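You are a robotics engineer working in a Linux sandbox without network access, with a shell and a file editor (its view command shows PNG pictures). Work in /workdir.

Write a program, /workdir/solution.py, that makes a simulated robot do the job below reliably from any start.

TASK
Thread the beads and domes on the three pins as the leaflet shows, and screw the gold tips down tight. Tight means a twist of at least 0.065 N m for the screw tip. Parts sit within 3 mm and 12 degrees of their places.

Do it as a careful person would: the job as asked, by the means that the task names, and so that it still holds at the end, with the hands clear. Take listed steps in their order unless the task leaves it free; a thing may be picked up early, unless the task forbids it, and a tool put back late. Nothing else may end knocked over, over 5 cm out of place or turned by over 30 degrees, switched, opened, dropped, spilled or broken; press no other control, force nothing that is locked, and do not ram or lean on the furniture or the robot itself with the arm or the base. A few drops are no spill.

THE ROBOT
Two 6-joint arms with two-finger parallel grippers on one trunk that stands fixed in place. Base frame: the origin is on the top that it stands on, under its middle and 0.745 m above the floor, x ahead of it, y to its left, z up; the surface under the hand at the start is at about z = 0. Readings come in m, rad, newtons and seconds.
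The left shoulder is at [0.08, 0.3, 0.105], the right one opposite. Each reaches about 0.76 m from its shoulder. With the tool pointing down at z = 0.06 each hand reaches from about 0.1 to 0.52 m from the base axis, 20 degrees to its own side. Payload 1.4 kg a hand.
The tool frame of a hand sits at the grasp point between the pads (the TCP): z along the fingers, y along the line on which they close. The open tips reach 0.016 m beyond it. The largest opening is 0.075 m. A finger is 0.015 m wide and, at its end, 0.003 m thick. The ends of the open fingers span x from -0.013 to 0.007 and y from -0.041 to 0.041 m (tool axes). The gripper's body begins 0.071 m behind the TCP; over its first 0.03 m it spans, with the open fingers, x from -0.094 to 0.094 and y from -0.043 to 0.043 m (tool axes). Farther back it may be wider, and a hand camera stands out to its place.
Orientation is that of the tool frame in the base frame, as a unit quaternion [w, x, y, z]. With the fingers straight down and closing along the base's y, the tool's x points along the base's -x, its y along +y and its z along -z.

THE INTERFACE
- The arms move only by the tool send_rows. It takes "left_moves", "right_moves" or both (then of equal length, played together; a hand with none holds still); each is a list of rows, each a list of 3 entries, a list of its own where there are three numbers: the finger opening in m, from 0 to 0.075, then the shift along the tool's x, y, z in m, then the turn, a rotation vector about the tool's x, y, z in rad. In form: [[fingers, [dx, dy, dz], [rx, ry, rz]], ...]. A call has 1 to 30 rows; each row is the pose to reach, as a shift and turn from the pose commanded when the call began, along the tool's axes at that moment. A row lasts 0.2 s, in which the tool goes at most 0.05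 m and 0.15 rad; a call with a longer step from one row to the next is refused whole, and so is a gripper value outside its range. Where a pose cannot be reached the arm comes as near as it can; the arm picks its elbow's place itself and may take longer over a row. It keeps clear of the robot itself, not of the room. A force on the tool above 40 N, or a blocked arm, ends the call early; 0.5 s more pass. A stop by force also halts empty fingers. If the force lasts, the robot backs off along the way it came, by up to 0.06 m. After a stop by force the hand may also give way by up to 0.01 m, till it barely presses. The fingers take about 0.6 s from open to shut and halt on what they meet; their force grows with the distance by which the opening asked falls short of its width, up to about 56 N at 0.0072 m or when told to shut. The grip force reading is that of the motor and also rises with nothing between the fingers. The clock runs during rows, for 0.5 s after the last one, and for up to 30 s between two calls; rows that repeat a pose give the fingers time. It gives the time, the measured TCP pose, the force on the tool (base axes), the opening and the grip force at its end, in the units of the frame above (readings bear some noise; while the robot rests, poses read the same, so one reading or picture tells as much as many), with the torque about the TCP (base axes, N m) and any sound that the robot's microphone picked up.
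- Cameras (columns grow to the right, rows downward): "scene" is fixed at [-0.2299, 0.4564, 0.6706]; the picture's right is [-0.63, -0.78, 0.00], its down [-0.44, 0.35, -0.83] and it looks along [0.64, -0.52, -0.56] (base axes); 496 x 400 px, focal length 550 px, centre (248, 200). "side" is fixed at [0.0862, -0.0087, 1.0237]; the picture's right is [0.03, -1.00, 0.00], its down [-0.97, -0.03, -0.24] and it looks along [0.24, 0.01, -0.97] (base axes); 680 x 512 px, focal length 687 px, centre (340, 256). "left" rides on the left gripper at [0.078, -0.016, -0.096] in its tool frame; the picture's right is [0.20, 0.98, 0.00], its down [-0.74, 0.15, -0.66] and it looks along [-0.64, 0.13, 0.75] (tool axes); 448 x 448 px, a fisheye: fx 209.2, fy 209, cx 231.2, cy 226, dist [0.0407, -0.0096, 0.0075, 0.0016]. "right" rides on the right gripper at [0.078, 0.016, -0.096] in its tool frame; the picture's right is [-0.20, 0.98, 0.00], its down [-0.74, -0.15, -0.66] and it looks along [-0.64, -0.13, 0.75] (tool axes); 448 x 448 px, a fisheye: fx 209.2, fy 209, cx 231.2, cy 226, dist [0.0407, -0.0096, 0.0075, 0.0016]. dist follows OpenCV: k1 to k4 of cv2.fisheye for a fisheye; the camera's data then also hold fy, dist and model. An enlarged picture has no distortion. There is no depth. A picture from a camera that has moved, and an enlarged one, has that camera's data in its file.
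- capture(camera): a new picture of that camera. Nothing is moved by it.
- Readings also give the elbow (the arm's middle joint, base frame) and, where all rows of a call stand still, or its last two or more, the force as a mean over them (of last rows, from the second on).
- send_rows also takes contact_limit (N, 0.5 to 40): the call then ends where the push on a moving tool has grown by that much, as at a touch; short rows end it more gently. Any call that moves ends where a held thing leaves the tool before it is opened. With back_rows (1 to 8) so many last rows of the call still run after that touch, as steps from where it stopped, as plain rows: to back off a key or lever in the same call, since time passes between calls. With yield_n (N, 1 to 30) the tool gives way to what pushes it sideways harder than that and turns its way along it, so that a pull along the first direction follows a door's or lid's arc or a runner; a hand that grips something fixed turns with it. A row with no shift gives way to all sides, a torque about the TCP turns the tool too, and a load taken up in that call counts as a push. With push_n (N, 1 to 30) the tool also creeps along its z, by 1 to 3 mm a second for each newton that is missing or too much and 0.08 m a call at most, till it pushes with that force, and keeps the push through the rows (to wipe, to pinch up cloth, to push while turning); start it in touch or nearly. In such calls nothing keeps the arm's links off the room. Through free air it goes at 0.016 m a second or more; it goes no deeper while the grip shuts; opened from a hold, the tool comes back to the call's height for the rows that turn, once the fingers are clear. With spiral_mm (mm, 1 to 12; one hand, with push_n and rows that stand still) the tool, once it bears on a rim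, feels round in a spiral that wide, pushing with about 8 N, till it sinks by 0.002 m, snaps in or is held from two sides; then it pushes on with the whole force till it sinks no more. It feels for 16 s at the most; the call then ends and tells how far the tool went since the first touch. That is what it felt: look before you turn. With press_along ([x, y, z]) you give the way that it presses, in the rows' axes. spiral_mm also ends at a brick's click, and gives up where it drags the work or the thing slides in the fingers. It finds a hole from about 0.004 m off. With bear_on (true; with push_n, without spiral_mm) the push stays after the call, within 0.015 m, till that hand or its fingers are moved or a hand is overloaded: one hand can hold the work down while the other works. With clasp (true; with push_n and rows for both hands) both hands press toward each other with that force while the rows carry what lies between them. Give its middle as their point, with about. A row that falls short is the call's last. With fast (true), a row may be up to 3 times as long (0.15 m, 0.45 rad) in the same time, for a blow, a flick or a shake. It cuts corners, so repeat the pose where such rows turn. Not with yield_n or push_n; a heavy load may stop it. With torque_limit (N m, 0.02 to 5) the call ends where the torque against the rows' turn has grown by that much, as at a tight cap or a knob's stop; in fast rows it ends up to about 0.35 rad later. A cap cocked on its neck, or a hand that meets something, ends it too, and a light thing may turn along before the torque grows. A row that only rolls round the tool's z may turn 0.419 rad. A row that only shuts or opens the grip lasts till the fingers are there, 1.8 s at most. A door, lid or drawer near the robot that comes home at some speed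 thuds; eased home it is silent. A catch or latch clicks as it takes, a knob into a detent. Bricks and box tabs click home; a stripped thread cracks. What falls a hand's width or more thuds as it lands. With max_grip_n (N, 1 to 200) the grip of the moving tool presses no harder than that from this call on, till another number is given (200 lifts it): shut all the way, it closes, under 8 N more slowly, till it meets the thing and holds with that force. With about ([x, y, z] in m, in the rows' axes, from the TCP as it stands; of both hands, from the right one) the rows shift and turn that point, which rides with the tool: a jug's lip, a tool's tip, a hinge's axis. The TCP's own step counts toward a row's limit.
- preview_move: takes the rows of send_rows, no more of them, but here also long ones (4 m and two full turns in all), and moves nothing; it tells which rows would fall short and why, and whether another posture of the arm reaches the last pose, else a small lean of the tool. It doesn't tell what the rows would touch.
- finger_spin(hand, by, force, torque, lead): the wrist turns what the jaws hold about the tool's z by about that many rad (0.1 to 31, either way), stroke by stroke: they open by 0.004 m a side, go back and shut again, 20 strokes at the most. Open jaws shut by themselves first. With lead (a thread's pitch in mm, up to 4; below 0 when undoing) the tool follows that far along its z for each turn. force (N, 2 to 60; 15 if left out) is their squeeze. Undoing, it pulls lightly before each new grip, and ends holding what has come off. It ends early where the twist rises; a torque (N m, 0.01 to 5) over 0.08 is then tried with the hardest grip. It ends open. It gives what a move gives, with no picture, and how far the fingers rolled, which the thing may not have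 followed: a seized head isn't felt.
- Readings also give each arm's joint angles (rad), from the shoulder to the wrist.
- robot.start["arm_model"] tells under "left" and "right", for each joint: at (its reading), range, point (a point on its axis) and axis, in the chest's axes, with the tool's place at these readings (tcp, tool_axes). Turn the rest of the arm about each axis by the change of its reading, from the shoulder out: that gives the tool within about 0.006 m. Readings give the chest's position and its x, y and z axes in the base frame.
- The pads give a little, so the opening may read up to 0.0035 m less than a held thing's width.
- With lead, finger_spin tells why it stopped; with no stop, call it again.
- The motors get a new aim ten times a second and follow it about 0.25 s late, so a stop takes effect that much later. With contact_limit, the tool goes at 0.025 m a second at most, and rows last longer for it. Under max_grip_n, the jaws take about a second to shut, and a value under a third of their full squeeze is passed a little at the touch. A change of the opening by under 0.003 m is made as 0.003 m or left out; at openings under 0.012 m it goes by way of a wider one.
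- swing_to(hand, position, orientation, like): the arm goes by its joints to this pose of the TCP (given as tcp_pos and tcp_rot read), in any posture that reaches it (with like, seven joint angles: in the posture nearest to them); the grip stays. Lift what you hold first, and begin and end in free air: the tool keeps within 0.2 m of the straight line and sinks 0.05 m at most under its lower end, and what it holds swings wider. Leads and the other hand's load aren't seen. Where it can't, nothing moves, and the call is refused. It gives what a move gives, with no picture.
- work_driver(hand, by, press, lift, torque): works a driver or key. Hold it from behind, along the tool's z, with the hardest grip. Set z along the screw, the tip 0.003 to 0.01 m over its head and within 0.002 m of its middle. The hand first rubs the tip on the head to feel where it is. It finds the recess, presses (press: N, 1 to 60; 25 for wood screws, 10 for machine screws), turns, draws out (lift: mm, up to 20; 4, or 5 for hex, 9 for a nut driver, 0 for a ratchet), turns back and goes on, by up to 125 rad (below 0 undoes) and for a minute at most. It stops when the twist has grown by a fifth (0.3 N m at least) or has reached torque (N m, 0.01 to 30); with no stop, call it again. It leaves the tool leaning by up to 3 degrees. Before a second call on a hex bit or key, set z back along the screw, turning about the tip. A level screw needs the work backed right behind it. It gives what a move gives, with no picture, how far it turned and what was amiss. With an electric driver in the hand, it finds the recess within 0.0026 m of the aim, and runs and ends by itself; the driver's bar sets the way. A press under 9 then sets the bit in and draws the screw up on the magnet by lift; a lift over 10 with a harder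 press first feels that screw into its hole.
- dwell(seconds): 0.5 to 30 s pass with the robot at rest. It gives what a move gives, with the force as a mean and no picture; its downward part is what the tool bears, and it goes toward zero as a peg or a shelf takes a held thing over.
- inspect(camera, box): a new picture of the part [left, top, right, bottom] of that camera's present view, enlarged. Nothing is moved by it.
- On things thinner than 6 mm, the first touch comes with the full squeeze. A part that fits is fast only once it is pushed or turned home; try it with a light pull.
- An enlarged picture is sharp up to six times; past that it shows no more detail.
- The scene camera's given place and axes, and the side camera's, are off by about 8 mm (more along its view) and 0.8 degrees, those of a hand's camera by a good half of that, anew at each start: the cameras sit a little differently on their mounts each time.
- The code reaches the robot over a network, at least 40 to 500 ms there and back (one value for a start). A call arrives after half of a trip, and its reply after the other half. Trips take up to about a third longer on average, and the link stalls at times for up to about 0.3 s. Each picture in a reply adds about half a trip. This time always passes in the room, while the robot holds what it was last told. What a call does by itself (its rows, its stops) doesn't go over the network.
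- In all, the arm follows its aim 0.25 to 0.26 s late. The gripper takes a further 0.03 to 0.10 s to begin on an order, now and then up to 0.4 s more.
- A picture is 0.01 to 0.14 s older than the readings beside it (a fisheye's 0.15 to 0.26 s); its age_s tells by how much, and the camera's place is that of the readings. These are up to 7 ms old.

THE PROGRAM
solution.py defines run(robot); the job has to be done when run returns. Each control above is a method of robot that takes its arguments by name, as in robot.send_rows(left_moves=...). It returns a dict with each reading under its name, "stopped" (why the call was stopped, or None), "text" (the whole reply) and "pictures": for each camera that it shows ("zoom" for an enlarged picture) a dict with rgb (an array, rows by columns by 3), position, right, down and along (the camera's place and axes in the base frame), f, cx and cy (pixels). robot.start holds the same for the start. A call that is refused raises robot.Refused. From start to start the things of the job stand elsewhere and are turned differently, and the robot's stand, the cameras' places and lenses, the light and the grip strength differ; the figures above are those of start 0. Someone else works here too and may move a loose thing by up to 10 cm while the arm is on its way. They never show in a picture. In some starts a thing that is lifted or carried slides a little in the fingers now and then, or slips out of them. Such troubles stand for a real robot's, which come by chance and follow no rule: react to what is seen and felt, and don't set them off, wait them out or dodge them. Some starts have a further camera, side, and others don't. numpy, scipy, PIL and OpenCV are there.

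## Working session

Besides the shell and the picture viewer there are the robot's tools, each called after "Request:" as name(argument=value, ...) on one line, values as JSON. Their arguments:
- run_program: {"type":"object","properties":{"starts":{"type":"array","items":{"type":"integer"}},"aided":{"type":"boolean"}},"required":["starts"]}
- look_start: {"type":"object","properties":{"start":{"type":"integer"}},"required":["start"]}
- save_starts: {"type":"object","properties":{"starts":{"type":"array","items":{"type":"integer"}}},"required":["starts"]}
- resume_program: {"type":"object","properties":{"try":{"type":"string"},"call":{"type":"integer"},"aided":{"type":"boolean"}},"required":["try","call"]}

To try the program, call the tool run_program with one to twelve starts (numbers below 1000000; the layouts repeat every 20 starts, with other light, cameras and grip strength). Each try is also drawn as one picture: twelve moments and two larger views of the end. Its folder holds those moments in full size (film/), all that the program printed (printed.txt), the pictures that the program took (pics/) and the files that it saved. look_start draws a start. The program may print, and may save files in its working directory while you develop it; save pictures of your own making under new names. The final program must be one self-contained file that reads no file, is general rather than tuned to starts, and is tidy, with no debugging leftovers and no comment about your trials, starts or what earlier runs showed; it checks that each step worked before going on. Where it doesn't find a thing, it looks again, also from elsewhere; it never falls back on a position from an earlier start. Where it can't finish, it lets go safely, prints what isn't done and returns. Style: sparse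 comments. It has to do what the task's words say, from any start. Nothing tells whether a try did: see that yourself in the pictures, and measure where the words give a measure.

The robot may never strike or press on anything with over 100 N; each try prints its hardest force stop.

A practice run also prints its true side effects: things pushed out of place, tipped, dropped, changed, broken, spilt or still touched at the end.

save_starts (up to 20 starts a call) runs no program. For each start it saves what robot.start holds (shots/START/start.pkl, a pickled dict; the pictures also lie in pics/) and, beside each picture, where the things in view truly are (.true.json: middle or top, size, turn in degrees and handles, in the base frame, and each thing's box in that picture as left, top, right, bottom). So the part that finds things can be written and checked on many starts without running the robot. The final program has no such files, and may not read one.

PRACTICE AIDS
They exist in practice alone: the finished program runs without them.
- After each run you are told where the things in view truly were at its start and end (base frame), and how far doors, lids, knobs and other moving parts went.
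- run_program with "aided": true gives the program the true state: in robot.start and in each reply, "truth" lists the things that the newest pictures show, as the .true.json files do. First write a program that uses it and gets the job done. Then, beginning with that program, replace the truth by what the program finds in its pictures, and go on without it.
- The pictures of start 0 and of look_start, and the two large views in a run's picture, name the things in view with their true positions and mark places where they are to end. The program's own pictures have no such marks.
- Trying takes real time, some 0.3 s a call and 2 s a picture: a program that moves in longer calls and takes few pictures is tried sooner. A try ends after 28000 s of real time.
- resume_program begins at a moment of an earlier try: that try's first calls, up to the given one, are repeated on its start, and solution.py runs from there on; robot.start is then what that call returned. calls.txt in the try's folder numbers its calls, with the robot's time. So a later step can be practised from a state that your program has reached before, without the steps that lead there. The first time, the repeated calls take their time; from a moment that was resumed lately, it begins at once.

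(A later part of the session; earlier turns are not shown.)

View /workdir/viz/a.png

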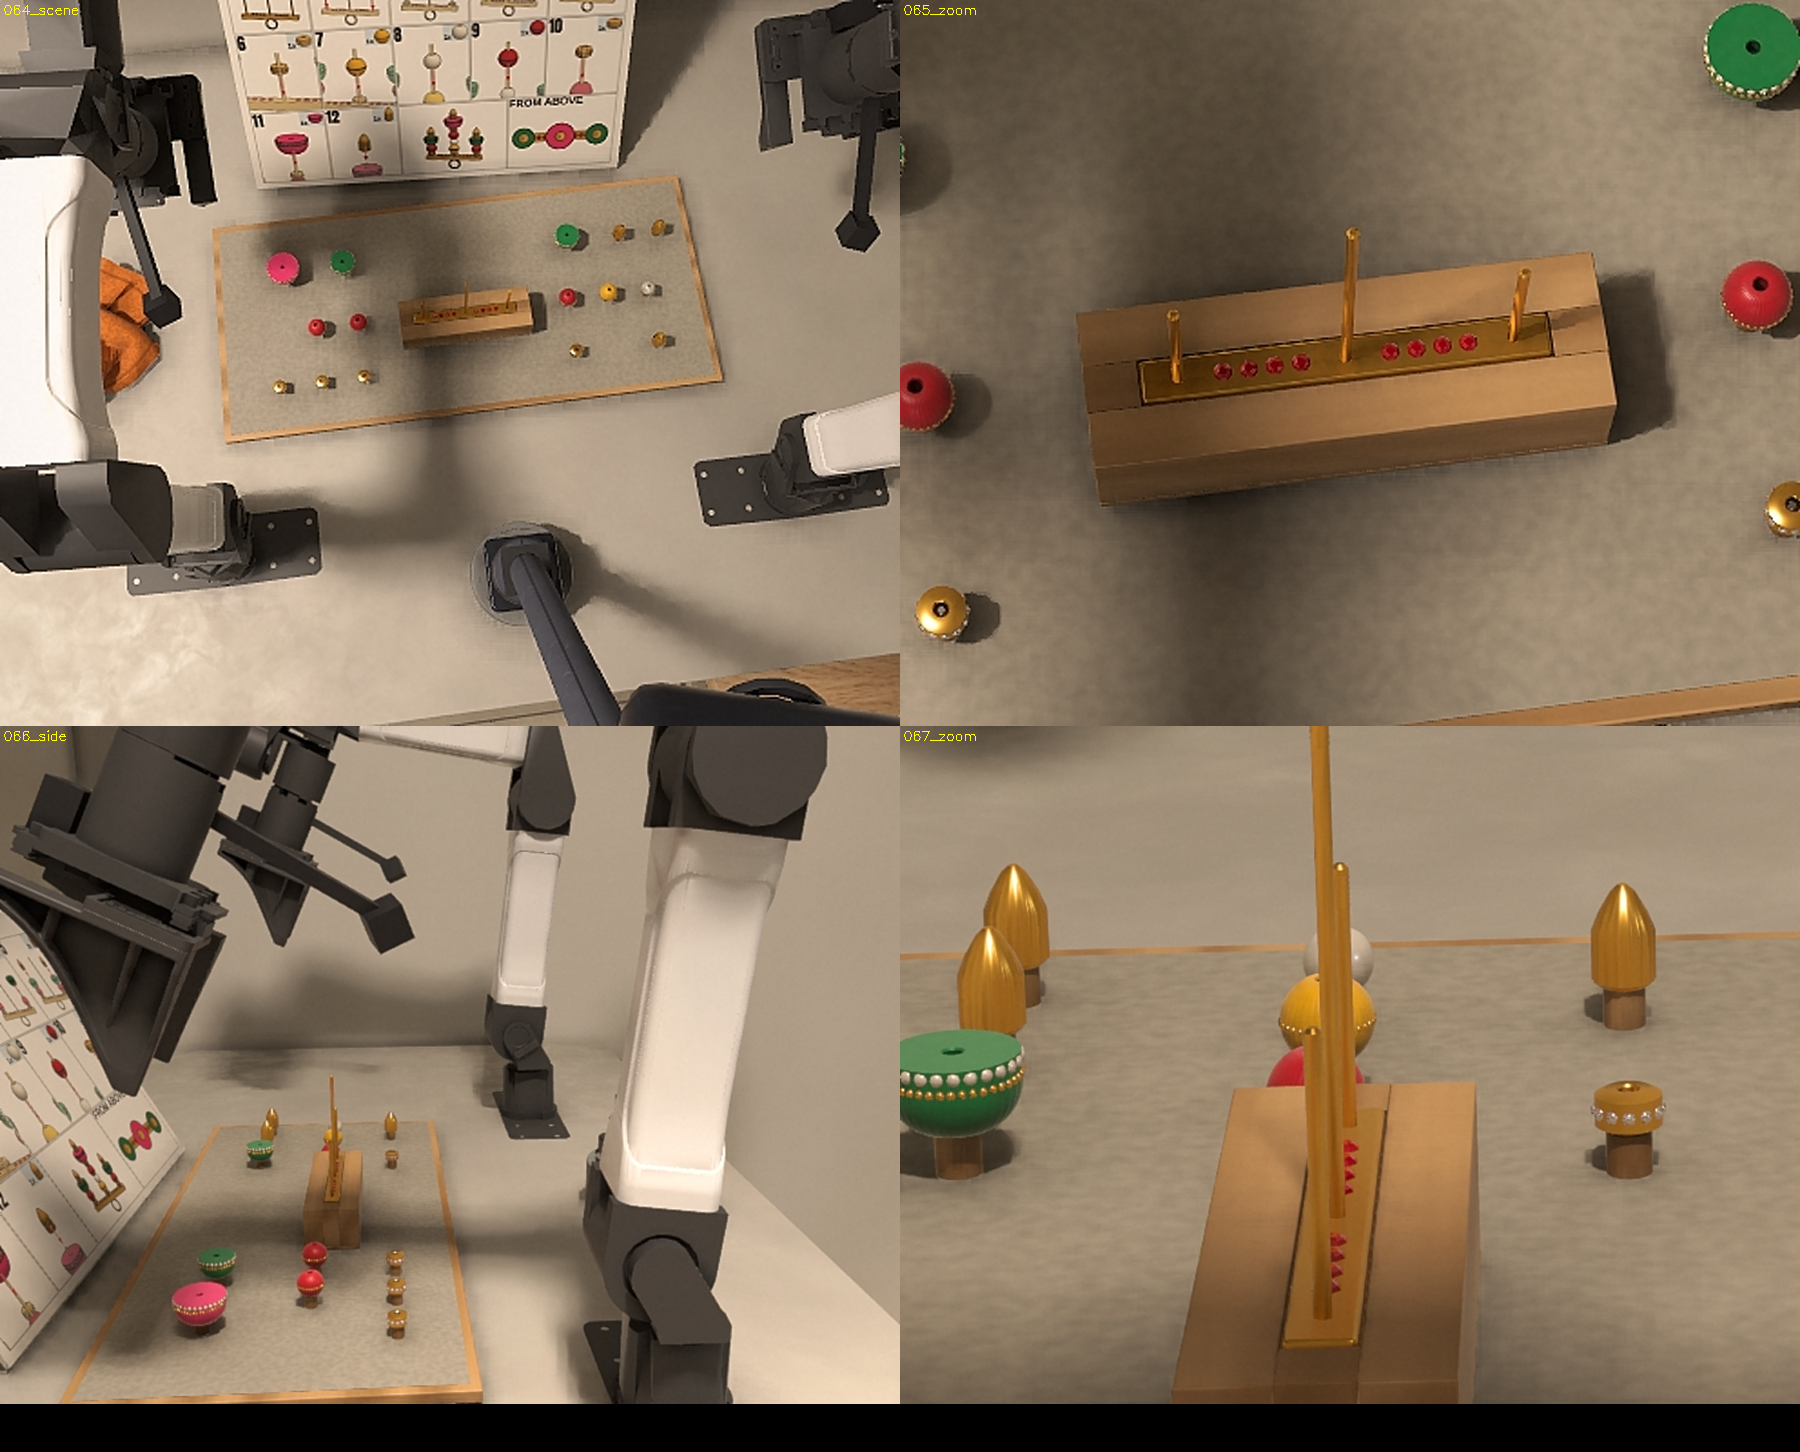

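```bash
cd /workdir; cat > dev/tri.py <<'E'
import json,numpy as np
from scipy.spatial.transform import Rotation as Rot
from scipy.optimize import least_squares
np.set_printoptions(precision=1,suppress=True)
D='runs/005_start6/pics/'
C={n:json.load(open(D+f+'.json')) for n,f in dict(sc='064_scene',scz='065_zoom',sd='066_side',sdz='067_zoom').items()}
off=dict(sc=(0,0,900/496),scz=(900,0,900/496),sd=(0,726,900/680),sdz=(900,726,900/680))
o=np.array([0.2748,0.0227,0]);Rb=Rot.from_euler('z',1,degrees=True).as_matrix()
def proj(n,P,x):
    c=C[n];R=np.array([c['right'],c['down'],c['along']]);x=x[:6] if n[:2]=='sc' else x[6:12]
    v=Rot.from_rotvec(x[:3]).apply(R@(o+Rb@np.array(P)/1e3-c['position']))+x[3:]
    u=np.array([c['cx'],c['cy']])+c['f']*v[:2]/v[2]
    return u*off[n][2]+off[n][:2]
known=[((80,190,38),dict(sc=(283,268),sd=(199,1298))),((80,125,35),dict(sc=(343,261),sd=(216,1254))),((10,160,28),dict(sc=(316,328),sd=(310,1284))),((10,115,28),dict(sc=(358,322),sd=(315,1255))),
((-50,205,23),dict(sc=(280,386),sd=(397,1318))),((-50,115,27),dict(scz=(941,609),sd=(395,1252))),((80,-125,35),dict(scz=(1752,46),sdz=(953,1051))),((10,-115,36),dict(scz=(1760,284))),((-50,-115,27),dict(scz=(1793,503),sdz=(1628,1087))),
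((-50,-205,41),dict(sdz=(1623,884))),((80,-185,41),dict(sdz=(988,927))),((80,-230,41),dict(sdz=(1013,865))),((10,-205,26),dict(sc=(648,289))),((10,-160,28),dict(sc=(608,293),sdz=(1328,1016)))]
r=least_squares(lambda x:np.concatenate([proj(n,P,x)-u for P,d in known for n,u in d.items()]+[x*30]),np.zeros(12));x=r.x;print(r.fun[:-12])
for name,d in dict(trayFR=dict(sc=(678,176),sd=(217,1125)),trayNR=dict(sc=(724,379),sd=(434,1120)),trayNL=dict(sc=(226,440),sd=(482,1389)),
 standFR=dict(scz=(1591,252),sdz=(1234,1087)),standNR=dict(scz=(1617,403),sdz=(1476,1081)),standFL=dict(scz=(1076,312),sdz=(1172,1390)),standNL=dict(scz=(1097,466),sdz=(1460,1383)),
 pinL=dict(scz=(1173,315),sdz=(1312,1028)),pinR=dict(scz=(1524,271),sdz=(1340,865)),pinM=dict(scz=(1353,232),sd=(331,1076)),footL=dict(scz=(1176,379),sdz=(1322,1316)),
 barFL=dict(scz=(1139,362),sdz=(1283,1342)),barNL=dict(scz=(1143,403),sdz=(1359,1340)),gemL4=dict(scz=(1222,371),sdz=(1336,1285)),gemR4=dict(scz=(1469,342),sdz=(1350,1146)),gemL1=dict(scz=(1301,363),sdz=(1338,1240))).items():
    r=least_squares(lambda P:np.concatenate([proj(n,P,x)-u for n,u in d.items()]),np.zeros(3));print(name,r.x,np.abs(r.fun).max().round(1))
E
python3 dev/tri.py
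```

```text
[-0.7 -0.7  0.1 -3.1 -0.9  0.4  0.4  1.7  0.7 -0.7 -0.  -0.7  0.3  0.3
 -0.5 -0.   0.2  0.9  0.1  0.8  0.1 -0.2  0.1  1.2  0.4  0.6 -0.4 -0.3
 -0.3 -0.  -0.2  0.2  0.5  0.4 -0.4 -1.5  0.1  0.7  0.3 -0.4  0.2 -1.3
  0.3 -1.1 -0.2  1.2]
trayFR [ 148.1 -271.    10.1] 0.0
trayNR [ -99.5 -271.1    9.1] 0.5
trayNL [-99.  268.5  10. ] 1.8
standFR [ 21.7 -69.7  45.2] 0.7
standNR [-22.  -69.8  45. ] 0.8
standFL [21.8 69.8 45. ] 1.5
standNL [-22.2  69.3  44.4] 3.0
pinL [-0.4 45.3 94.6] 0.9
pinR [ -0.3 -44.6  94.4] 0.7
pinM [ -0.3   0.4 135.6] 0.1
footL [-0.2 45.5 46.5] 1.4
barFL [ 5.5 54.7 46.1] 0.1
barNL [-6.3 55.1 46.2] 0.8
gemL4 [-1.3 33.3 47. ] 4.3
gemR4 [ -0.7 -33.1  46.5] 1.8
gemL1 [-0.9 12.1 46.5] 1.7
```

```bash
cd /workdir; mkdir -p src; cat > src/a_geo.py <<'E'
import cv2
import numpy as np
from scipy.spatial.transform import Rotation as Rot

MM = 1e-3
UP = np.array([0.0, 0.0, 1.0])

# ---------------------------------------------------------------- the kit
# Kit frame: origin on the table under the middle pin, x away from the robot, y along the bar.
FELT, POST_TOP, BAR_TOP = 10 * MM, 19 * MM, 46 * MM
TRAY = np.array([[-100, -270], [150, -270], [150, 270], [-100, 270]]) * MM
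TRAY_RIM = 6 * MM
STAND = np.array([22, 70, 45]) * MM
PIN_R = 1.5 * MM
PINS = {'left': np.array([0, 45, 94.6]) * MM, 'right': np.array([0, -45, 94.6]) * MM,
        'middle': np.array([0, 0, 135.6]) * MM}
GEMS = [np.array([0, s * y, 46.3]) * MM for s in (-1, 1) for y in (12, 19, 26, 33)]
POSTS = [(kind, np.array([x * MM, y * MM, POST_TOP])) for kind, x, y in (
    ('spacer', -50, 115), ('spacer', -50, 160), ('spacer', -50, 205), ('spacer', -50, -115),
    ('red', 10, 115), ('red', 10, 160), ('red', 10, -115), ('yellow', 10, -160), ('pearl', 10, -205),
    ('green', 80, 125), ('green', 80, -125), ('pink', 80, 190),
    ('tip', 80, -185), ('tip', 80, -230), ('tip', -50, -205))]


def _ball(r, h):
    z = h / 2 * np.sin(np.linspace(-np.pi / 2, np.pi / 2, 15))
    return np.c_[np.sqrt(r * r - z * z), z + h / 2]


def _bowl(r, h, depth):
    a = np.linspace(0.17, np.pi / 2, 10)
    return np.r_[np.c_[r * np.sin(a), depth * (1 - np.cos(a) / np.cos(a[0]))], [[r, h]]]


# Outlines as (radius, height over the part's foot).
SHAPES = {k: np.array(v, float) * MM for k, v in dict(
    spacer=[(5, 0), (6, 1), (6, 7), (5, 8)], red=_ball(9, 17.4), yellow=_ball(9, 17.4), pearl=_ball(7, 13.4),
    green=_bowl(12.5, 16, 12), pink=_bowl(16.5, 19, 15),
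    tip=[(6.3, 0), (6.4, 10), (5.5, 14), (3.5, 18.5), (0.8, 22)]).items()}
HOLE_R = 2.0 * MM


# ---------------------------------------------------------------- geometry
def unit(v):
    return v / np.linalg.norm(v, axis=-1, keepdims=True)


def rot(w):
    return cv2.Rodrigues(np.asarray(w, float))[0]


def rotvec(R):
    return Rot.from_matrix(R).as_rotvec()


def pose(R=np.eye(3), t=(0, 0, 0)):
    T = np.eye(4)
    T[:3, :3], T[:3, 3] = R, t
    return T


def inv(T):
    return pose(T[:3, :3].T, -T[:3, :3].T @ T[:3, 3])


def apply(T, P):
    return np.asarray(P) @ T[:3, :3].T + T[:3, 3]


def rings(outline, n=48):
    a = np.linspace(0, 2 * np.pi, n, endpoint=False)
    return np.array([np.c_[r * np.cos(a), r * np.sin(a), np.full(n, z)] for r, z in outline]).reshape(-1, 3)
E
cat > src/b_vis.py <<'E'


# ---------------------------------------------------------------- pictures
class View:
    """One picture: its lens, the camera pose as read, and colour layers."""

    def __init__(self, pic):
        self.f, self.c = pic['f'], np.array([pic['cx'], pic['cy']]) - 0.5
        self.fy = pic.get('fy', self.f)
        self.dist = pic.get('dist') if pic.get('model') == 'fisheye' else None
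        axes = np.array([pic['right'], pic['down'], pic['along']], float).T
        self.read = pose(Rot.from_matrix(axes).as_matrix(), pic['position'])
        self.rgb = np.asarray(pic['rgb'], np.float32)
        self.size = np.array(self.rgb.shape[1::-1])

    def project(self, P):
        P = np.asarray(P, float)
        r = np.hypot(P[..., 0], P[..., 1]) + 1e-12
        if self.dist is None:
            k = 1 / np.maximum(P[..., 2], 1e-4)
        else:
            k = self._bend(np.arctan2(r, P[..., 2])) / r
        return self.c + P[..., :2] * k[..., None] * [self.f, self.fy]

    def _bend(self, a):
        k, a2 = self.dist, np.minimum(a * a, 2.0)
        return a * (1 + a2 * (k[0] + a2 * (k[1] + a2 * (k[2] + a2 * k[3]))))

    def ray(self, uv):
        m = (np.asarray(uv, float) - self.c) / [self.f, self.fy]
        r = np.linalg.norm(m, axis=-1, keepdims=True) + 1e-12
        if self.dist is None:
            return unit(np.concatenate([m, np.ones_like(r)], -1))
        a = np.linspace(0, 1.8, 400)
        a = np.interp(r, self._bend(a), a)
        return np.concatenate([m / r * np.sin(a), np.cos(a)], -1)

    def shows(self, uv, margin=3):
        ok = np.all((uv > margin) & (uv < self.size - 1 - margin), axis=-1)
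        if self.dist is not None:
            ok &= np.linalg.norm(uv - self.c, axis=-1) < 1.1 * self.f - margin
        return ok

    def colours(self, uv):
        m = np.asarray(uv, np.float32).reshape(-1, uv.shape[-2], 2)
        out = cv2.remap(self.rgb, m, None, cv2.INTER_LINEAR, borderMode=cv2.BORDER_REPLICATE)
        return out.reshape(uv.shape[:-1] + (3,))


def chroma(rgb):
    v = np.log(rgb + 12)
    return np.stack([v[..., 0] - v[..., 1], v[..., 1] - v[..., 2]], -1)


def vivid(rgb, grey):
    """How far a colour lies from that of the felt, whatever the shade."""
    return np.linalg.norm(chroma(rgb) - grey, axis=-1)


class Edges:
    """Points on a model's edges, with their outward normals in the picture."""

    def __init__(self, view, T):
        self.view, self.T, self.items = view, T, []

    def line(self, a, b, inside, gap, name):
        a, b = np.array(a, float), np.array(b, float)
        s = np.linspace(0.02, 0.98, 200)[:, None]
        P = a + s * (b - a)
        uv = self.view.project(apply(self.T, P))
        run = np.cumsum(np.r_[0, np.linalg.norm(np.diff(uv, axis=0), axis=1)] * self.view.shows(uv))
        P = P[np.unique(np.floor(run / gap), return_index=True)[1][1:]]
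        uv, ahead, within = (self.view.project(apply(self.T, P + 1e-4 * d)) for d in (0, unit(b - a), np.array(inside)))
        n = unit((ahead - uv)[:, ::-1] * [1, -1])
        self.items.append((P, n * -np.sign(np.sum(n * (within - uv), 1))[:, None], name))

    def hull(self, cloud, gap, name, keep=None):
        """The silhouette of a convex cloud of points."""
        Q = apply(self.T, cloud)
        uv = self.view.project(Q)
        if Q[:, 2].min() < 0.02 or not self.view.shows(uv).any():
            return
        i = cv2.convexHull(uv.astype(np.float32), returnPoints=False)[:, 0]
        j = np.roll(i, -1)
        side = np.linalg.norm(uv[j] - uv[i], axis=1) + 1e-9
        run = np.r_[0, np.cumsum(side)]
        at = np.linspace(0, run[-1], max(8, int(run[-1] / gap)), endpoint=False)
        k = np.searchsorted(run, at, 'right') - 1
        P = cloud[i[k]] + ((at - run[k]) / side[k])[:, None] * (cloud[j[k]] - cloud[i[k]])
        n = ((uv[j] - uv[i]) / side[:, None])[k][:, ::-1] * [1, -1]
        n *= np.sign(np.sum(n * (uv[i[k]] - uv[i].mean(0)), 1))[:, None]
        ok = np.ones(len(P), bool) if keep is None else keep(P)
        self.items.append((P[ok], n[ok], name))

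    def arrays(self):
        if not self.items:
            return np.zeros((0, 3)), np.zeros((0, 2)), np.zeros(0, str)
        return (np.concatenate([P for P, _, _ in self.items]), np.concatenate([n for _, n, _ in self.items]),
                np.array([name for P, _, name in self.items for _ in P], str))


def hidden(eye, P, solids):
    """Which points lie behind the stand or behind upright round things (foot, radius, height)."""
    d = eye - P
    lo, hi = np.array([-STAND[0], -STAND[1], 0]) + 0.4 * MM, STAND - 0.4 * MM
    a, b = (lo - P) / (d + 1e-12), (hi - P) / (d + 1e-12)
    out = np.maximum(np.minimum(a, b).max(1), 0) < np.minimum(np.maximum(a, b).min(1), 1)
    flat = np.sum(d[:, :2] ** 2, 1) + 1e-12
    for foot, r, h in solids:
        q = foot - P
        t = np.sum(q[:, :2] * d[:, :2], 1) / flat
        miss = np.sum((q[:, :2] - t[:, None] * d[:, :2]) ** 2, 1)
        half = np.sqrt(np.maximum((r + MM) ** 2 - miss, 0) / flat)
        z = P[:, 2, None] + d[:, 2, None] * np.c_[t - half, t + half] - foot[2]
        own = (np.hypot(q[:, 0], q[:, 1]) < r + MM) & (np.abs(q[:, 2] + h / 2) < h / 2 + MM)
        out |= (half > 0) & (t > 0) & (t < 1) & (z.max(1) > -MM) & (z.min(1) < h + MM) & ~own
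    return out


CLOUDS = {kind: rings(outline) for kind, outline in SHAPES.items()}
GEM_CLOUD = rings([(2.2 * MM, 0), (1.2 * MM, 1.0 * MM)], 12)


def solid(kind, foot):
    return foot, SHAPES[kind][:, 0].max(), SHAPES[kind][:, 1].max()


def kit_edges(view, T, parts, bare):
    """Edges of tray, stand, pins and parts. parts: (kind, foot); bare: the height from which each pin shows."""
    e, eye = Edges(view, T), inv(T)[:3, 3]
    gap = 3 if view.dist is not None else 5
    inner = TRAY - np.sign(TRAY - TRAY.mean(0)) * TRAY_RIM
    for i in range(4):
        a, b = (np.r_[inner[k], FELT] for k in (i - 1, i))
        out = np.cross(unit(b - a), UP)
        e.line(a, b, out, 2 * gap, 'rim')
        if (eye - a) @ out < 0:
            e.line(np.r_[TRAY[i - 1], FELT], np.r_[TRAY[i], FELT], -out, 2 * gap, 'tray')
    corner = np.array([[-1, -1], [1, -1], [1, 1], [-1, 1]]) * STAND[:2]
    outs = [np.cross(unit(np.r_[corner[i] - corner[i - 1], 0]), UP) for i in range(4)]
    faces = [(eye - np.r_[corner[i], 0]) @ outs[i] > 0 for i in range(4)]
    for i in range(4):
        z = FELT if faces[i] else STAND[2]
        e.line(np.r_[corner[i - 1], z], np.r_[corner[i], z], UP if faces[i] else -outs[i], gap,
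               'foot' if faces[i] else 'stand')
        if faces[i] != faces[(i + 1) % 4]:
            along = np.r_[corner[i - 1 if faces[i] else (i + 1) % 4] - corner[i], 0]
            e.line(np.r_[corner[i], FELT], np.r_[corner[i], STAND[2]], unit(along), gap, 'corner')
    for name, top in PINS.items():
        side = unit(np.cross(eye - top, UP))
        if top[2] - bare[name] > 3 * MM:
            for s in (side, -side):
                e.line(np.r_[top[:2], bare[name] + MM] + PIN_R * s, top - MM * UP + PIN_R * s, -s, gap, 'pin')
    for gem in GEMS:
        e.hull(GEM_CLOUD + gem, gap, 'gem')
    for kind, foot in parts:
        if kind not in ('pearl', 'spacer'):
            e.hull(CLOUDS[kind] + foot, gap, kind, lambda P: P[:, 2] > foot[2] + 4 * MM)
    P, n, names = e.arrays()
    ok = view.shows(view.project(apply(T, P))) & (apply(T, P)[:, 2] > 0.02)
    ok &= ~hidden(eye, P, [solid(*p) for p in parts])
    return P[ok], n[ok], names[ok]


def strips(view, uv, n, reach):
    """Colours across each edge, from inside to outside, in half-pixel steps."""
    s = np.arange(-reach, reach + 0.25, 0.5)
    line = uv[:, None] + s[:, None] * n[:, None]
    t = (n[:, ::-1] * [1, -1])[:, None]
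    return s, sum(view.colours(line + k * t) for k in (-1, 0, 1)) / 3


def contrast(rgb, grey, names, w=3):
    """How well each place along the strips looks like the model's edge."""
    v = vivid(rgb, grey)
    gem = names == 'gem'
    v[gem] = chroma(rgb[gem])[..., 0]
    v = np.sqrt(np.maximum(v, 0) + 0.1)
    out = np.zeros_like(v)
    out[:, w:-w] = v[:, :-2 * w] - v[:, 2 * w:]
    return out


def crossing(s, rgb, k, w=4):
    """Where the colour is half way between those on both sides of index k."""
    k = np.clip(k, w, len(s) - 1 - w)
    win = rgb[np.arange(len(k))[:, None], k[:, None] + np.arange(-w, w + 1)]
    d = win[:, 0] - win[:, -1]
    a = np.clip(np.einsum('nkc,nc->nk', win - win[:, -1:], d) / (np.sum(d * d, 1)[:, None] + 1e-6), 0, 1)
    return s[k] + (a.sum(1) - 0.5 - w) * 0.5, np.linalg.norm(d, axis=1)


def jacobian(view, T, P, n, pivot):
    """Change along the normals for a turn about pivot and a shift, both in the model's axes."""
    Q = apply(T, P)
    base = view.project(Q)
    g = np.stack([np.sum((view.project(Q + 1e-5 * T[:3, i]) - base) * n, 1) for i in range(3)], 1) / 1e-5
    return np.c_[np.cross(P - pivot, g), g]


def nudge(T, x, pivot):
    R = rot(x[:3])
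    return T @ pose(R, pivot - R @ pivot + x[3:])


def offset(T0, T, pivot):
    D = inv(T0) @ T
    return np.r_[rotvec(D[:3, :3]), apply(D, pivot) - pivot]


def slide(view, T, edges, grey, reach):
    """Turn the camera by up to reach pixels so that the model's edges lie best on the picture's."""
    P, n, names = edges(T)
    if len(P) < 10:
        return T
    step = max(1, int(reach / 14))
    v = np.sqrt(vivid(cv2.GaussianBlur(view.rgb, (0, 0), 0.6 * step), grey) + 0.1).astype(np.float32)
    uv, g = view.project(apply(T, P)), np.arange(-reach, reach + 1, step)
    shifts = np.stack(np.meshgrid(g, g), -1).reshape(-1, 2)
    inner, outer = (cv2.remap(v, (uv + shifts[:, None] + k * (0.8 + 0.7 * step) * n).astype(np.float32), None,
                              cv2.INTER_LINEAR, borderMode=cv2.BORDER_REPLICATE) for k in (-1, 1))
    best = shifts[np.argmax(np.clip(inner - outer, -0.15, 0.15).mean(1))]
    a, b = view.ray(uv), view.ray(uv + best)
    return pose(Rot.align_vectors(b, a)[0].as_matrix()) @ T


class Fit:
    """A model's pose in the camera, fitted to the picture's edges from a first guess."""

    def __init__(self, view, T, edges, grey, pivot, sigma, reaches, prior=None, score=contrast, floor=0.035):
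        prior = T if prior is None else prior
        self.T, self.share, self.count, self.cov = T, 0.0, 0, np.diag(np.square(sigma))
        for reach in reaches:
            P, n, names = edges(self.T)
            if len(P) < 8:
                return
            s, rgb = strips(view, view.project(apply(self.T, P)), n, reach + 3)
            c = score(rgb, grey, names)
            peak = np.where((c >= np.roll(c, 1, 1)) & (c > np.roll(c, -1, 1)) & (c > floor), np.minimum(c, 6 * floor) + 0.1 * c, 0)
            J, x0, x = jacobian(view, self.T, P, n, pivot), offset(prior, self.T, pivot), np.zeros(6)
            for width in np.geomspace(reach, max(0.7, reach / 3), 5):
                near = peak * np.exp(-0.5 * ((s - (J @ x)[:, None]) / width) ** 2)
                k = near.argmax(1)
                at, jump = crossing(s, rgb, k)
                seen = (near.max(1) > 0) & (np.abs(at - s[k]) < 1.5)
                for _ in range(2):
                    w = seen * np.minimum(jump / 25, 1) / (1 + ((at - J @ x) / (0.7 * width)) ** 2) ** 2
                    H = J.T @ (J * w[:, None]) + np.diag(1 / np.square(sigma))
                    x = np.linalg.solve(H, J.T @ (w * at) - x0 / np.square(sigma))
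            self.T, self.cov = nudge(self.T, x, pivot), np.linalg.inv(H)
            self.P, self.n, self.names, self.miss = P, n, names, at - J @ x
            self.hit = seen & (np.abs(self.miss) < 1.0)
            self.share, self.count = self.hit.mean(), int(self.hit.sum())
E
cat > dev/lib.py <<'E'
import sys,json,glob,pickle,os
import numpy as np, cv2
np.set_printoptions(precision=2,suppress=True,linewidth=220)
for f in sorted(glob.glob('/workdir/src/[a-c]_*.py')): exec(open(f).read())
def load(f):
    p=json.load(open(f[:-4]+'.json')); p['rgb']=cv2.imread(f)[:,:,::-1]; return p
def draw(view,fit,k=2,T=None):
    im=cv2.resize(view.rgb[:,:,::-1].astype(np.uint8),None,fx=k,fy=k,interpolation=cv2.INTER_CUBIC)
    if hasattr(fit,'P'):
        uv=view.project(apply(fit.T,fit.P))
        for u,h in zip(uv,fit.hit): cv2.circle(im,tuple(int(x) for x in ((u+0.5)*k-0.5)*16),int(8*k),(0,255,0) if h else (255,0,255),-1,cv2.LINE_AA,4)
    return im
def tile(ims,n,out):
    ims=list(ims); H=max(i.shape[0] for i in ims);W=max(i.shape[1] for i in ims); ims=[np.pad(i,((0,H-i.shape[0]),(0,W-i.shape[1]),(0,0))) for i in ims]
    while len(ims)%n: ims.append(ims[0]*0)
    cv2.imwrite(out,np.vstack([np.hstack(ims[i:i+n]) for i in range(0,len(ims),n)]))
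def label(im,t): cv2.putText(im,str(t),(3,14),0,0.45,(0,255,255),1); return im
E
cat > dev/t1.py <<'E'
exec(open('/workdir/dev/lib.py').read())
import time
K=pose(rot([0,0,np.radians(1)]),[0.2748,0.0227,0])
ims=[];out={}
bare={k:BAR_TOP for k in PINS}
for f in sorted(glob.glob('runs/005_start6/pics/*.png')):
    if 'left' not in f and 'right' not in f: continue
    v=View(load(f)); T=inv(v.read)@K; t0=time.time()
    g=np.array([[x,y,FELT] for x in np.linspace(-.09,.14,12) for y in np.linspace(-.26,.26,24)]); uv=v.project(apply(T,g)); uv=uv[v.shows(uv)]
    grey=np.median(chroma(v.colours(uv[None])[0]),0)
    ed=lambda T:kit_edges(v,T,POSTS,bare)
    T1=slide(v,T,ed,grey,28)
    F=Fit(v,T1,ed,grey,inv(T)[:3,3],[0.1]*3+[0.02]*3,(10,6,3,2))
    C=inv(F.T); C0=inv(T)
    print(f[-14:],grey,'share %.2f n %d rms %.2f'%(F.share,F.count,F.miss[F.hit].std()),'dp',(C[:3,3]-C0[:3,3])*1e3,'drot',np.degrees(rotvec(C[:3,:3]@C0[:3,:3].T)),'sd',np.sqrt(np.diag(F.cov))*1e3,'%.2fs'%(time.time()-t0))
    print('     ',{str(n):(round(float(np.median(F.miss[F.hit&(F.names==n)])),2),round(float(F.hit[F.names==n].mean()),1)) for n in sorted(set(F.names)) if (F.hit&(F.names==n)).any()})
    ims.append(label(draw(v,F,1.5)[:400],f[-14:])); out[f]=(F.T,grey)
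tile(ims,3,'viz/a.png'); pickle.dump(out,open('viz/t1.pkl','wb'))
E
python3 dev/t1.py
```

```text
s/000_left.png [0.11 0.18] share 0.94 n 177 rms 0.33 dp [-2.06  2.04 -9.91] drot [ 1.24 -1.95  0.95] sd [6.15 5.74 2.97 1.19 1.28 0.75] 0.11s
      {'green': (-0.01, 0.7), 'pink': (0.21, 1.0), 'rim': (0.24, 1.0), 'tray': (0.26, 1.0)}
/000_right.png [0.09 0.16] share 0.93 n 114 rms 0.26 dp [1.86 5.97 7.24] drot [-0.86  0.46  1.73] sd [9.19 9.11 3.84 1.93 1.8  1.91] 0.09s
      {'green': (0.18, 0.7), 'rim': (0.14, 1.0), 'tip': (-0.03, 1.0), 'tray': (0.12, 1.0), 'yellow': (0.57, 1.0)}
/003_right.png [0.1  0.17] share 0.91 n 488 rms 0.34 dp [-0.5   0.19  3.3 ] drot [-3.12 -0.13  1.44] sd [1.67 1.8  1.48 0.35 0.38 0.47] 0.16s
      {'corner': (0.03, 1.0), 'foot': (-0.0, 0.9), 'gem': (-0.05, 1.0), 'green': (0.43, 0.6), 'pin': (0.11, 1.0), 'pink': (0.21, 0.8), 'red': (0.16, 0.9), 'rim': (0.36, 0.9), 'stand': (0.1, 0.9), 'tray': (0.12, 0.9)}
/008_right.png [0.11 0.17] share 0.88 n 449 rms 0.31 dp [-2.8  -1.9   1.47] drot [-3.48 -0.17  1.32] sd [1.92 1.77 1.68 0.32 0.35 0.52] 0.13s
      {'corner': (0.09, 1.0), 'foot': (-0.09, 0.8), 'gem': (0.03, 1.0), 'green': (0.34, 0.6), 'pin': (0.03, 1.0), 'pink': (0.34, 1.0), 'red': (0.03, 1.0), 'rim': (0.4, 0.8), 'stand': (0.05, 0.9), 'tray': (0.17, 0.8)}
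/013_right.png [0.1  0.16] share 0.86 n 491 rms 0.37 dp [-0.25  1.58  4.62] drot [-2.48  0.78  1.68] sd [1.65 2.09 1.09 0.43 0.44 0.47] 0.15s
      {'corner': (-0.17, 1.0), 'foot': (-0.08, 1.0), 'gem': (-0.01, 0.9), 'green': (0.13, 0.9), 'pin': (0.14, 0.9), 'pink': (0.24, 1.0), 'red': (0.13, 0.9), 'rim': (0.42, 0.8), 'stand': (0.01, 0.8), 'tip': (-0.4, 0.8), 'tray': (0.11, 0.8), 'yellow': (0.24, 0.9)}
/016_right.png [0.11 0.18] share 0.77 n 427 rms 0.39 dp [ 0.09 -0.    4.37] drot [-2.56  0.97  1.63] sd [1.17 1.86 1.04 0.25 0.25 0.31] 0.14s
      {'corner': (-0.35, 1.0), 'foot': (-0.19, 1.0), 'gem': (0.46, 0.6), 'green': (-0.12, 0.8), 'pin': (0.02, 0.9), 'pink': (0.19, 1.0), 'red': (0.36, 1.0), 'rim': (0.13, 0.7), 'stand': (0.03, 0.7), 'tip': (-0.12, 0.7), 'tray': (0.13, 0.7), 'yellow': (0.37, 0.9)}
/025_right.png [0.11 0.17] share 0.55 n 276 rms 0.39 dp [ 0.52 -3.49  2.05] drot [-2.84 -0.03  1.11] sd [1.49 3.33 1.3  0.22 0.33 0.62] 0.14s
      {'corner': (-0.25, 0.9), 'foot': (0.09, 1.0), 'gem': (0.31, 0.2), 'green': (-0.2, 0.4), 'pin': (0.15, 0.3), 'pink': (0.22, 0.3), 'red': (0.24, 0.9), 'rim': (0.1, 0.8), 'stand': (0.02, 0.5), 'tip': (0.01, 0.6), 'tray': (0.14, 0.3), 'yellow': (0.36, 0.9)}
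/030_right.png [0.1  0.16] share 0.89 n 399 rms 0.36 dp [-0.93  2.42  5.84] drot [-2.45  0.61  1.82] sd [2.25 3.1  1.58 0.89 0.8  0.78] 0.12s
      {'corner': (0.09, 1.0), 'foot': (-0.05, 1.0), 'gem': (0.07, 1.0), 'green': (0.2, 0.8), 'pin': (0.31, 0.9), 'pink': (0.15, 1.0), 'red': (0.05, 1.0), 'rim': (0.27, 0.9), 'stand': (-0.01, 0.7), 'tip': (-0.15, 0.9), 'tray': (0.12, 0.7), 'yellow': (0.19, 1.0)}
s/035_left.png [0.11 0.19] share 0.89 n 486 rms 0.36 dp [ 2.42 -7.73 -4.49] drot [ 0.6  -1.48  2.  ] sd [1.64 1.95 1.35 0.36 0.37 0.52] 0.13s
      {'corner': (0.32, 0.9), 'foot': (-0.19, 1.0), 'gem': (0.03, 0.9), 'green': (0.19, 0.6), 'pin': (0.0, 0.9), 'red': (-0.2, 0.6), 'rim': (0.52, 0.9), 'stand': (0.03, 0.9), 'tip': (0.12, 0.8), 'tray': (0.11, 1.0), 'yellow': (0.02, 1.0)}
s/040_left.png [0.12 0.2 ] share 0.92 n 461 rms 0.35 dp [ 1.99 -8.45 -0.52] drot [ 0.26 -0.77  1.89] sd [1.8  1.95 1.53 0.32 0.31 0.6 ] 0.14s
      {'corner': (0.23, 1.0), 'foot': (-0.18, 1.0), 'gem': (-0.01, 1.0), 'green': (0.26, 0.7), 'pin': (0.08, 1.0), 'red': (-0.11, 0.9), 'rim': (0.51, 0.9), 'stand': (-0.05, 0.9), 'tip': (0.07, 0.9), 'tray': (0.01, 0.9), 'yellow': (0.16, 1.0)}
s/045_left.png [0.11 0.19] share 0.86 n 439 rms 0.38 dp [ 2.88 -4.11 -4.99] drot [ 0.71 -1.44  1.72] sd [1.54 2.21 1.51 0.49 0.48 0.48] 0.14s
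      {'corner': (-0.05, 1.0), 'foot': (-0.39, 0.8), 'gem': (0.08, 0.8), 'green': (0.12, 0.9), 'pin': (0.19, 0.9), 'pink': (0.25, 0.7), 'red': (0.13, 0.9), 'rim': (0.6, 0.9), 'stand': (-0.06, 0.8), 'tip': (0.21, 0.8), 'tray': (0.08, 0.9), 'yellow': (0.25, 1.0)}
s/048_left.png [0.12 0.19] share 0.82 n 428 rms 0.41 dp [ 5.04 -4.47 -3.31] drot [ 0.72 -1.05  1.91] sd [1.24 1.82 1.49 0.33 0.33 0.33] 0.13s
      {'corner': (-0.26, 1.0), 'foot': (-0.41, 0.8), 'gem': (0.32, 0.7), 'green': (0.28, 0.9), 'pin': (-0.03, 0.9), 'pink': (0.48, 0.7), 'red': (0.19, 0.9), 'rim': (0.06, 0.6), 'stand': (0.04, 0.8), 'tip': (-0.03, 0.7), 'tray': (-0.02, 0.8), 'yellow': (0.04, 1.0)}
s/057_left.png [0.12 0.19] share 0.65 n 336 rms 0.40 dp [ 5.97 -5.85 -2.09] drot [ 0.75 -0.7   3.08] sd [1.32 3.17 1.25 0.2  0.41 0.59] 0.14s
      {'corner': (-0.48, 0.9), 'foot': (0.06, 0.9), 'gem': (0.12, 0.5), 'green': (0.19, 0.8), 'pin': (0.09, 0.4), 'pink': (0.08, 0.8), 'red': (0.19, 0.9), 'rim': (0.06, 0.8), 'stand': (-0.28, 0.5), 'tip': (0.21, 0.9), 'tray': (0.07, 0.4), 'yellow': (-0.1, 1.0)}
s/062_left.png [0.11 0.19] share 0.90 n 425 rms 0.38 dp [ 2.01 -4.64 -5.1 ] drot [ 0.57 -1.48  1.58] sd [1.99 2.79 1.6  0.8  0.74 0.68] 0.13s
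      {'corner': (-0.17, 1.0), 'foot': (-0.13, 1.0), 'gem': (0.16, 0.9), 'green': (0.05, 0.6), 'pin': (0.25, 0.8), 'pink': (0.35, 0.8), 'red': (0.03, 1.0), 'rim': (0.6, 0.9), 'stand': (-0.11, 0.8), 'tip': (0.24, 0.9), 'tray': (0.13, 1.0), 'yellow': (-0.0, 1.0)}
```

View /workdir/viz/a.png

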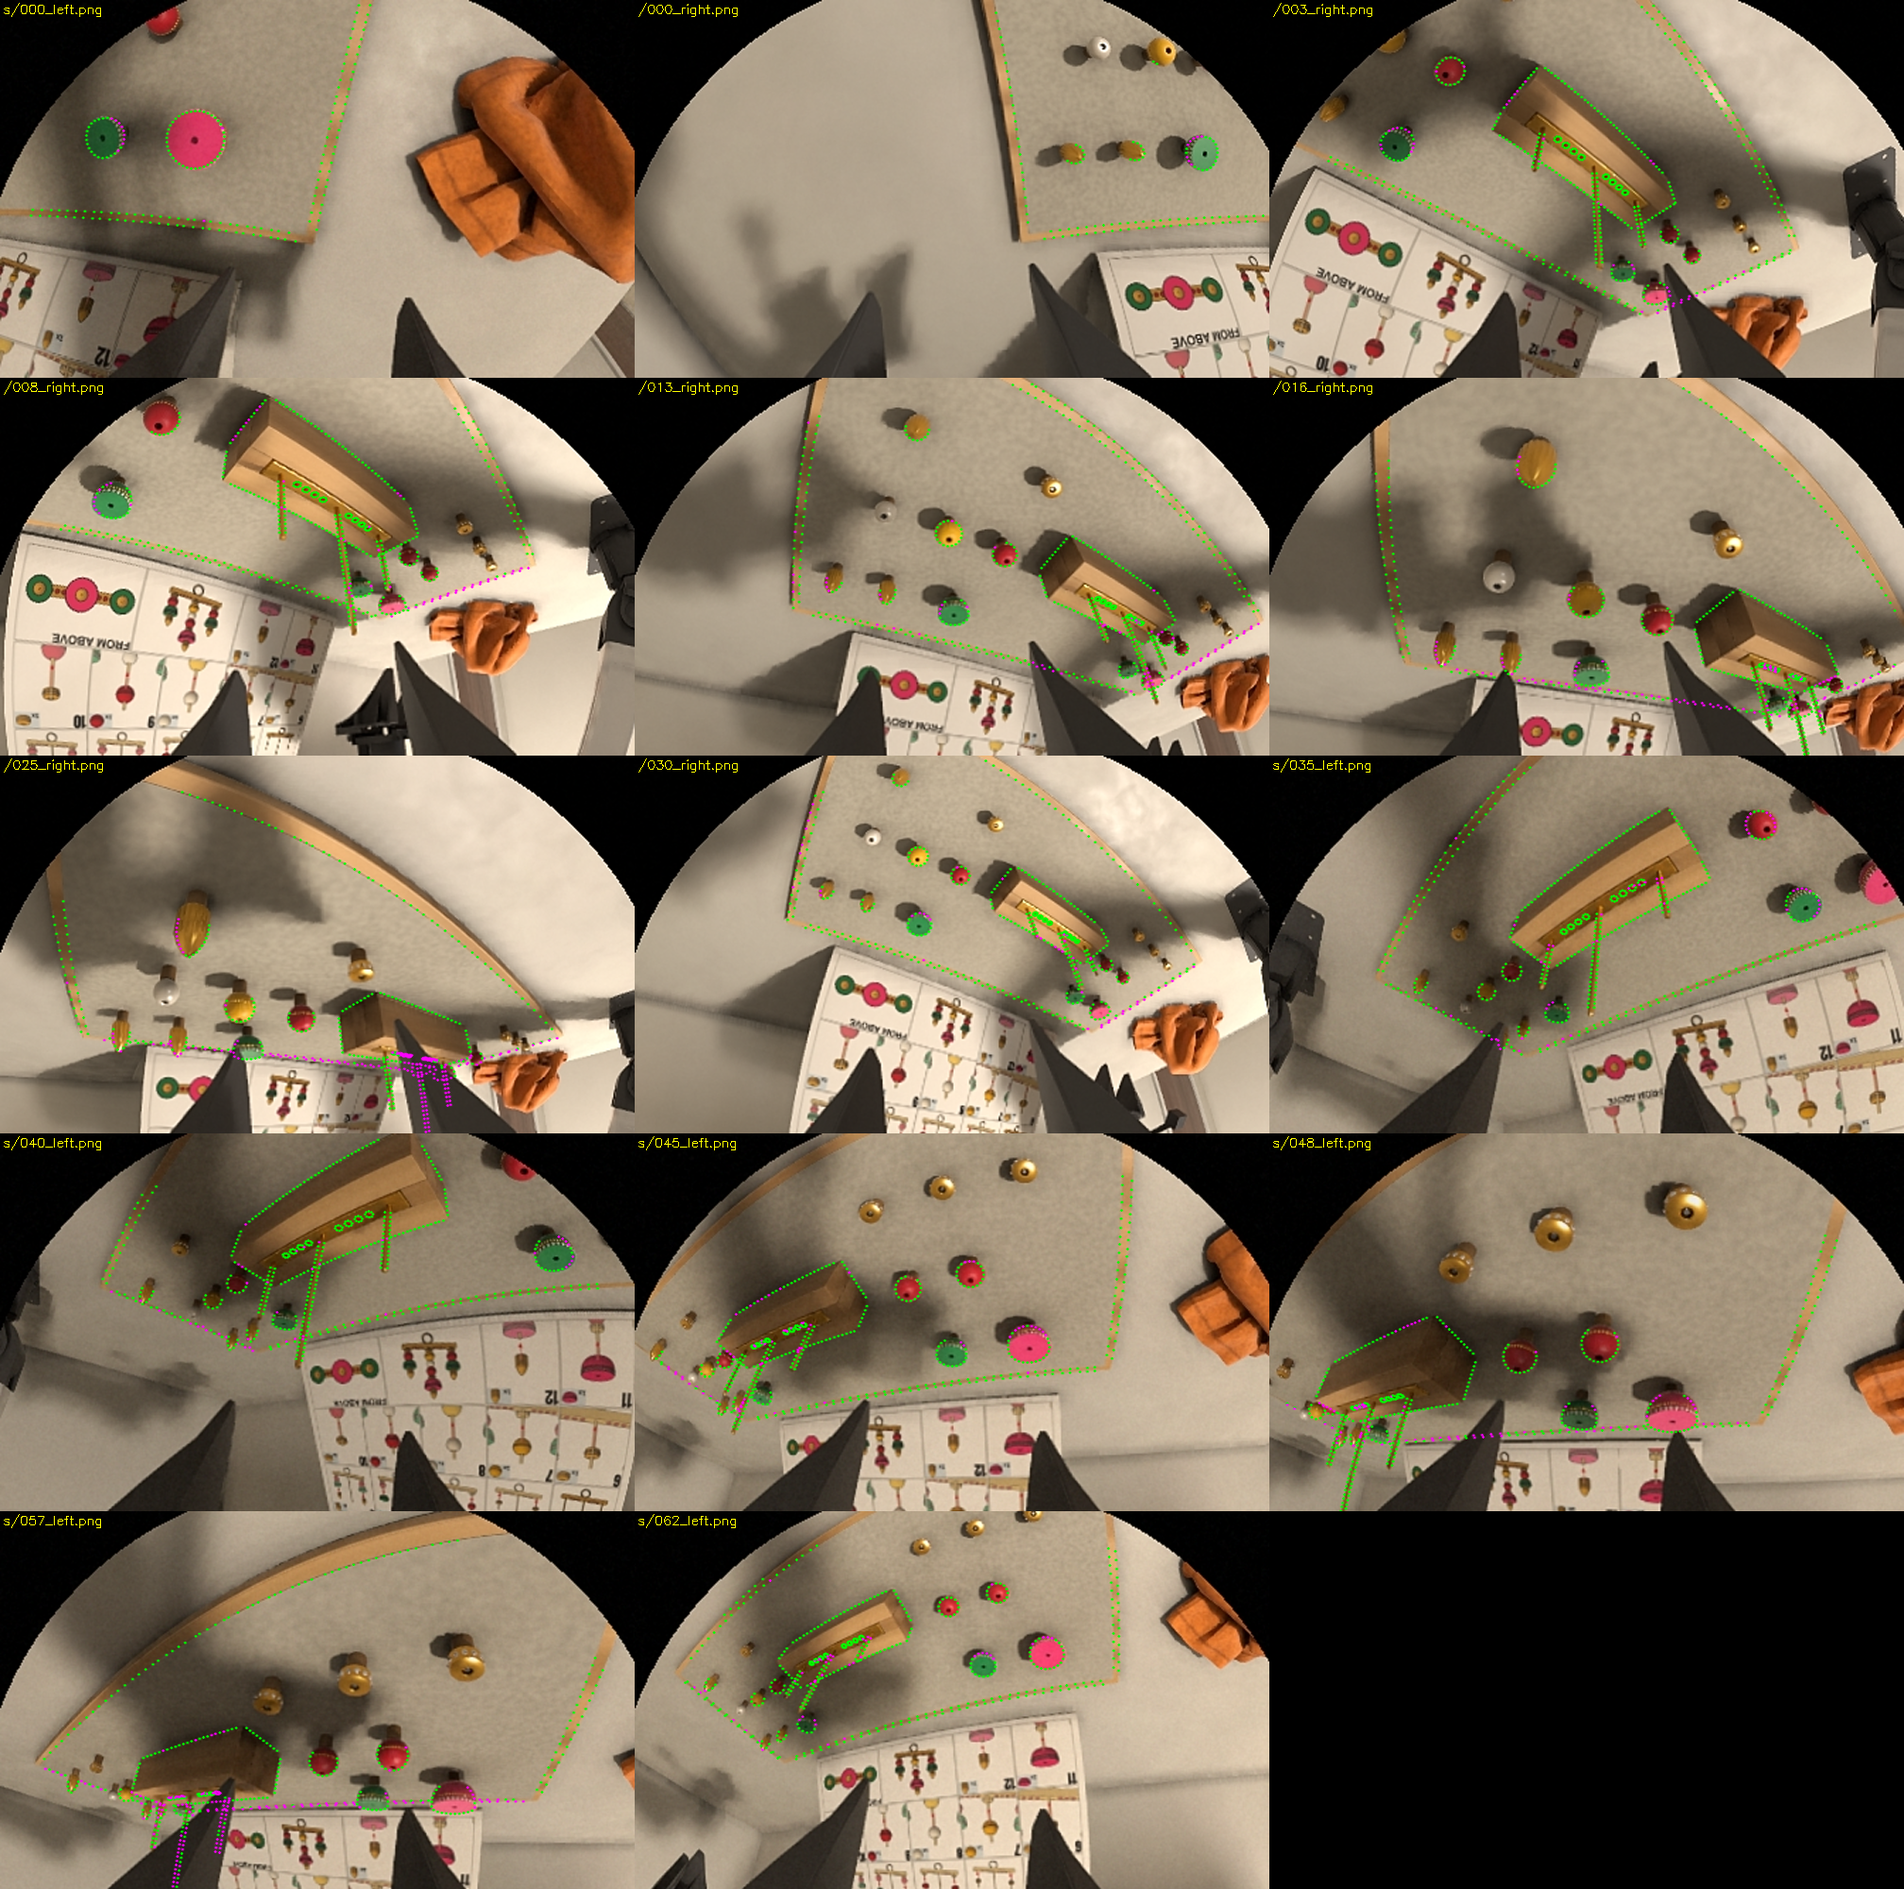

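```bash
cd /workdir; cat > dev/t2.py <<'E'
exec(open('/workdir/dev/lib.py').read())
out=pickle.load(open('viz/t1.pkl','rb'))
bare={k:BAR_TOP for k in PINS}
G=[]
for f in sorted(glob.glob('runs/005_start6/pics/*.png')):
    if '000_' in f or 'scene' in f or 'side' in f or int(f[-12:-9] if 'zoom' in f else 0)>62: continue
    v=View(load(f))
    if f in out: T,grey=out[f]; K=v.read@T; G.append(dict(T=T,K=K,obs=[],files=[]))
    ed=lambda T:kit_edges(v,T,POSTS,bare); T=inv(v.read)@K
    F=Fit(v,T,ed,grey,inv(T)[:3,3],[0.005]*3+[0.001]*3,(6,3,2) if f not in out else (2,2))
    if F.count>10:
        uv=v.project(apply(F.T,F.P))+F.miss[:,None]*F.n
        k=F.hit|((np.abs(F.miss)<2)&(f not in out))
        G[-1]['obs'].append((v,F.P[k],F.n[k],F.names[k],uv[k]))
    G[-1]['files'].append(f)
names=['rimx+','rimx-','rimy','rimz','trayx+','trayx-','trayy','trayz','standx','standy','standz','footz','pinr','pinx','piny','gemr','gemz','gemx','gemy','fu','fv','ff','partz']
rows=[];rhs=[];N=len(names)
for gi,g in enumerate(G):
  for v,P,n,nm,uv in g['obs']:
    T=inv(v.read)@g['K']; J=jacobian(v,T,P,n,inv(T)[:3,3]); gr=J[:,3:]*1e-3; pu=v.project(apply(T,P)); r=np.sum((uv-pu)*n,1)
    for i in range(len(P)):
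        a=np.zeros(N+6*len(G)); a[N+6*gi:N+6*gi+6]=J[i]*1e-3; p=P[i]; k=nm[i]; s=np.sign(p)
        def S(n_,val): a[names.index(n_)]+=val
        if k in('rim','tray'):
            if abs(p[1])>0.263: S(k+'y',gr[i,1]*s[1])
            else: S(k+'x'+('+' if p[0]>0 else '-'),gr[i,0]*s[0])
            S(k+'z',gr[i,2])
        elif k in('stand','foot','corner'):
            if abs(p[0])>0.0219:S('standx',gr[i,0]*s[0])
            if abs(p[1])>0.0699:S('standy',gr[i,1]*s[1])
            if k!='corner':S(k+'z',gr[i,2])
        elif k=='pin': S('pinr',np.linalg.norm(gr[i]));S('pinx',gr[i,0]);S('piny',gr[i,1]*s[1]*(abs(p[1])>0.02))
        elif k=='gem': S('gemr',np.linalg.norm(gr[i]));S('gemz',gr[i,2]);S('gemx',gr[i,0]);S('gemy',gr[i,1]*s[1])
        elif k in('red','yellow'): S('partz',gr[i,2])
        else: continue
        if v.dist is not None: S('fu',n[i,0]);S('fv',n[i,1]);S('ff',(pu[i]-v.c)@n[i]/v.f)
        rows.append(a);rhs.append(r[i])
A=np.array(rows);b=np.array(rhs);w=np.ones(len(b))
for it in range(6):
    H=A.T@(A*w[:,None])+np.eye(A.shape[1])*0.01; H[names.index('partz'),names.index('partz')]+=1e6; x=np.linalg.solve(H,A.T@(w*b)); r=b-A@x; w=1/(1+(r/0.5)**2)
print(len(b),np.median(np.abs(r)))
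for k,val,sd in zip(names,x,np.sqrt(np.diag(np.linalg.inv(H)))): print(k,'%.2f +- %.2f'%(val,sd*0.4),end='; ')
res={}
for gi,g in enumerate(G):
    T=nudge(g['T'],x[N+6*gi:N+6*gi+6]*1e-3,inv(g['T'])[:3,3]); v=View(load(g['files'][0]))
    for f in g['files']: res[f]=v.read@T
pickle.dump(res,open('viz/t2.pkl','wb'))
E
python3 dev/t2.py
```

```text
9538 0.23777099267878427
rimx+ -1.15 +- 0.07; rimx- -0.82 +- 0.03; rimy -0.96 +- 0.06; rimz -0.12 +- 0.05; trayx+ -0.61 +- 0.08; trayx- -0.26 +- 0.03; trayy -0.33 +- 0.07; trayz -0.73 +- 0.05; standx -0.08 +- 0.01; standy 0.06 +- 0.01; standz -0.51 +- 0.02; footz -0.05 +- 0.02; pinr -0.01 +- 0.00; pinx 0.10 +- 0.01; piny 0.15 +- 0.01; gemr 0.07 +- 0.01; gemz -0.70 +- 0.02; gemx -0.12 +- 0.02; gemy 0.05 +- 0.01; fu -0.07 +- 0.01; fv -0.10 +- 0.02; ff -0.48 +- 0.03; partz 0.00 +- 0.00; 
```

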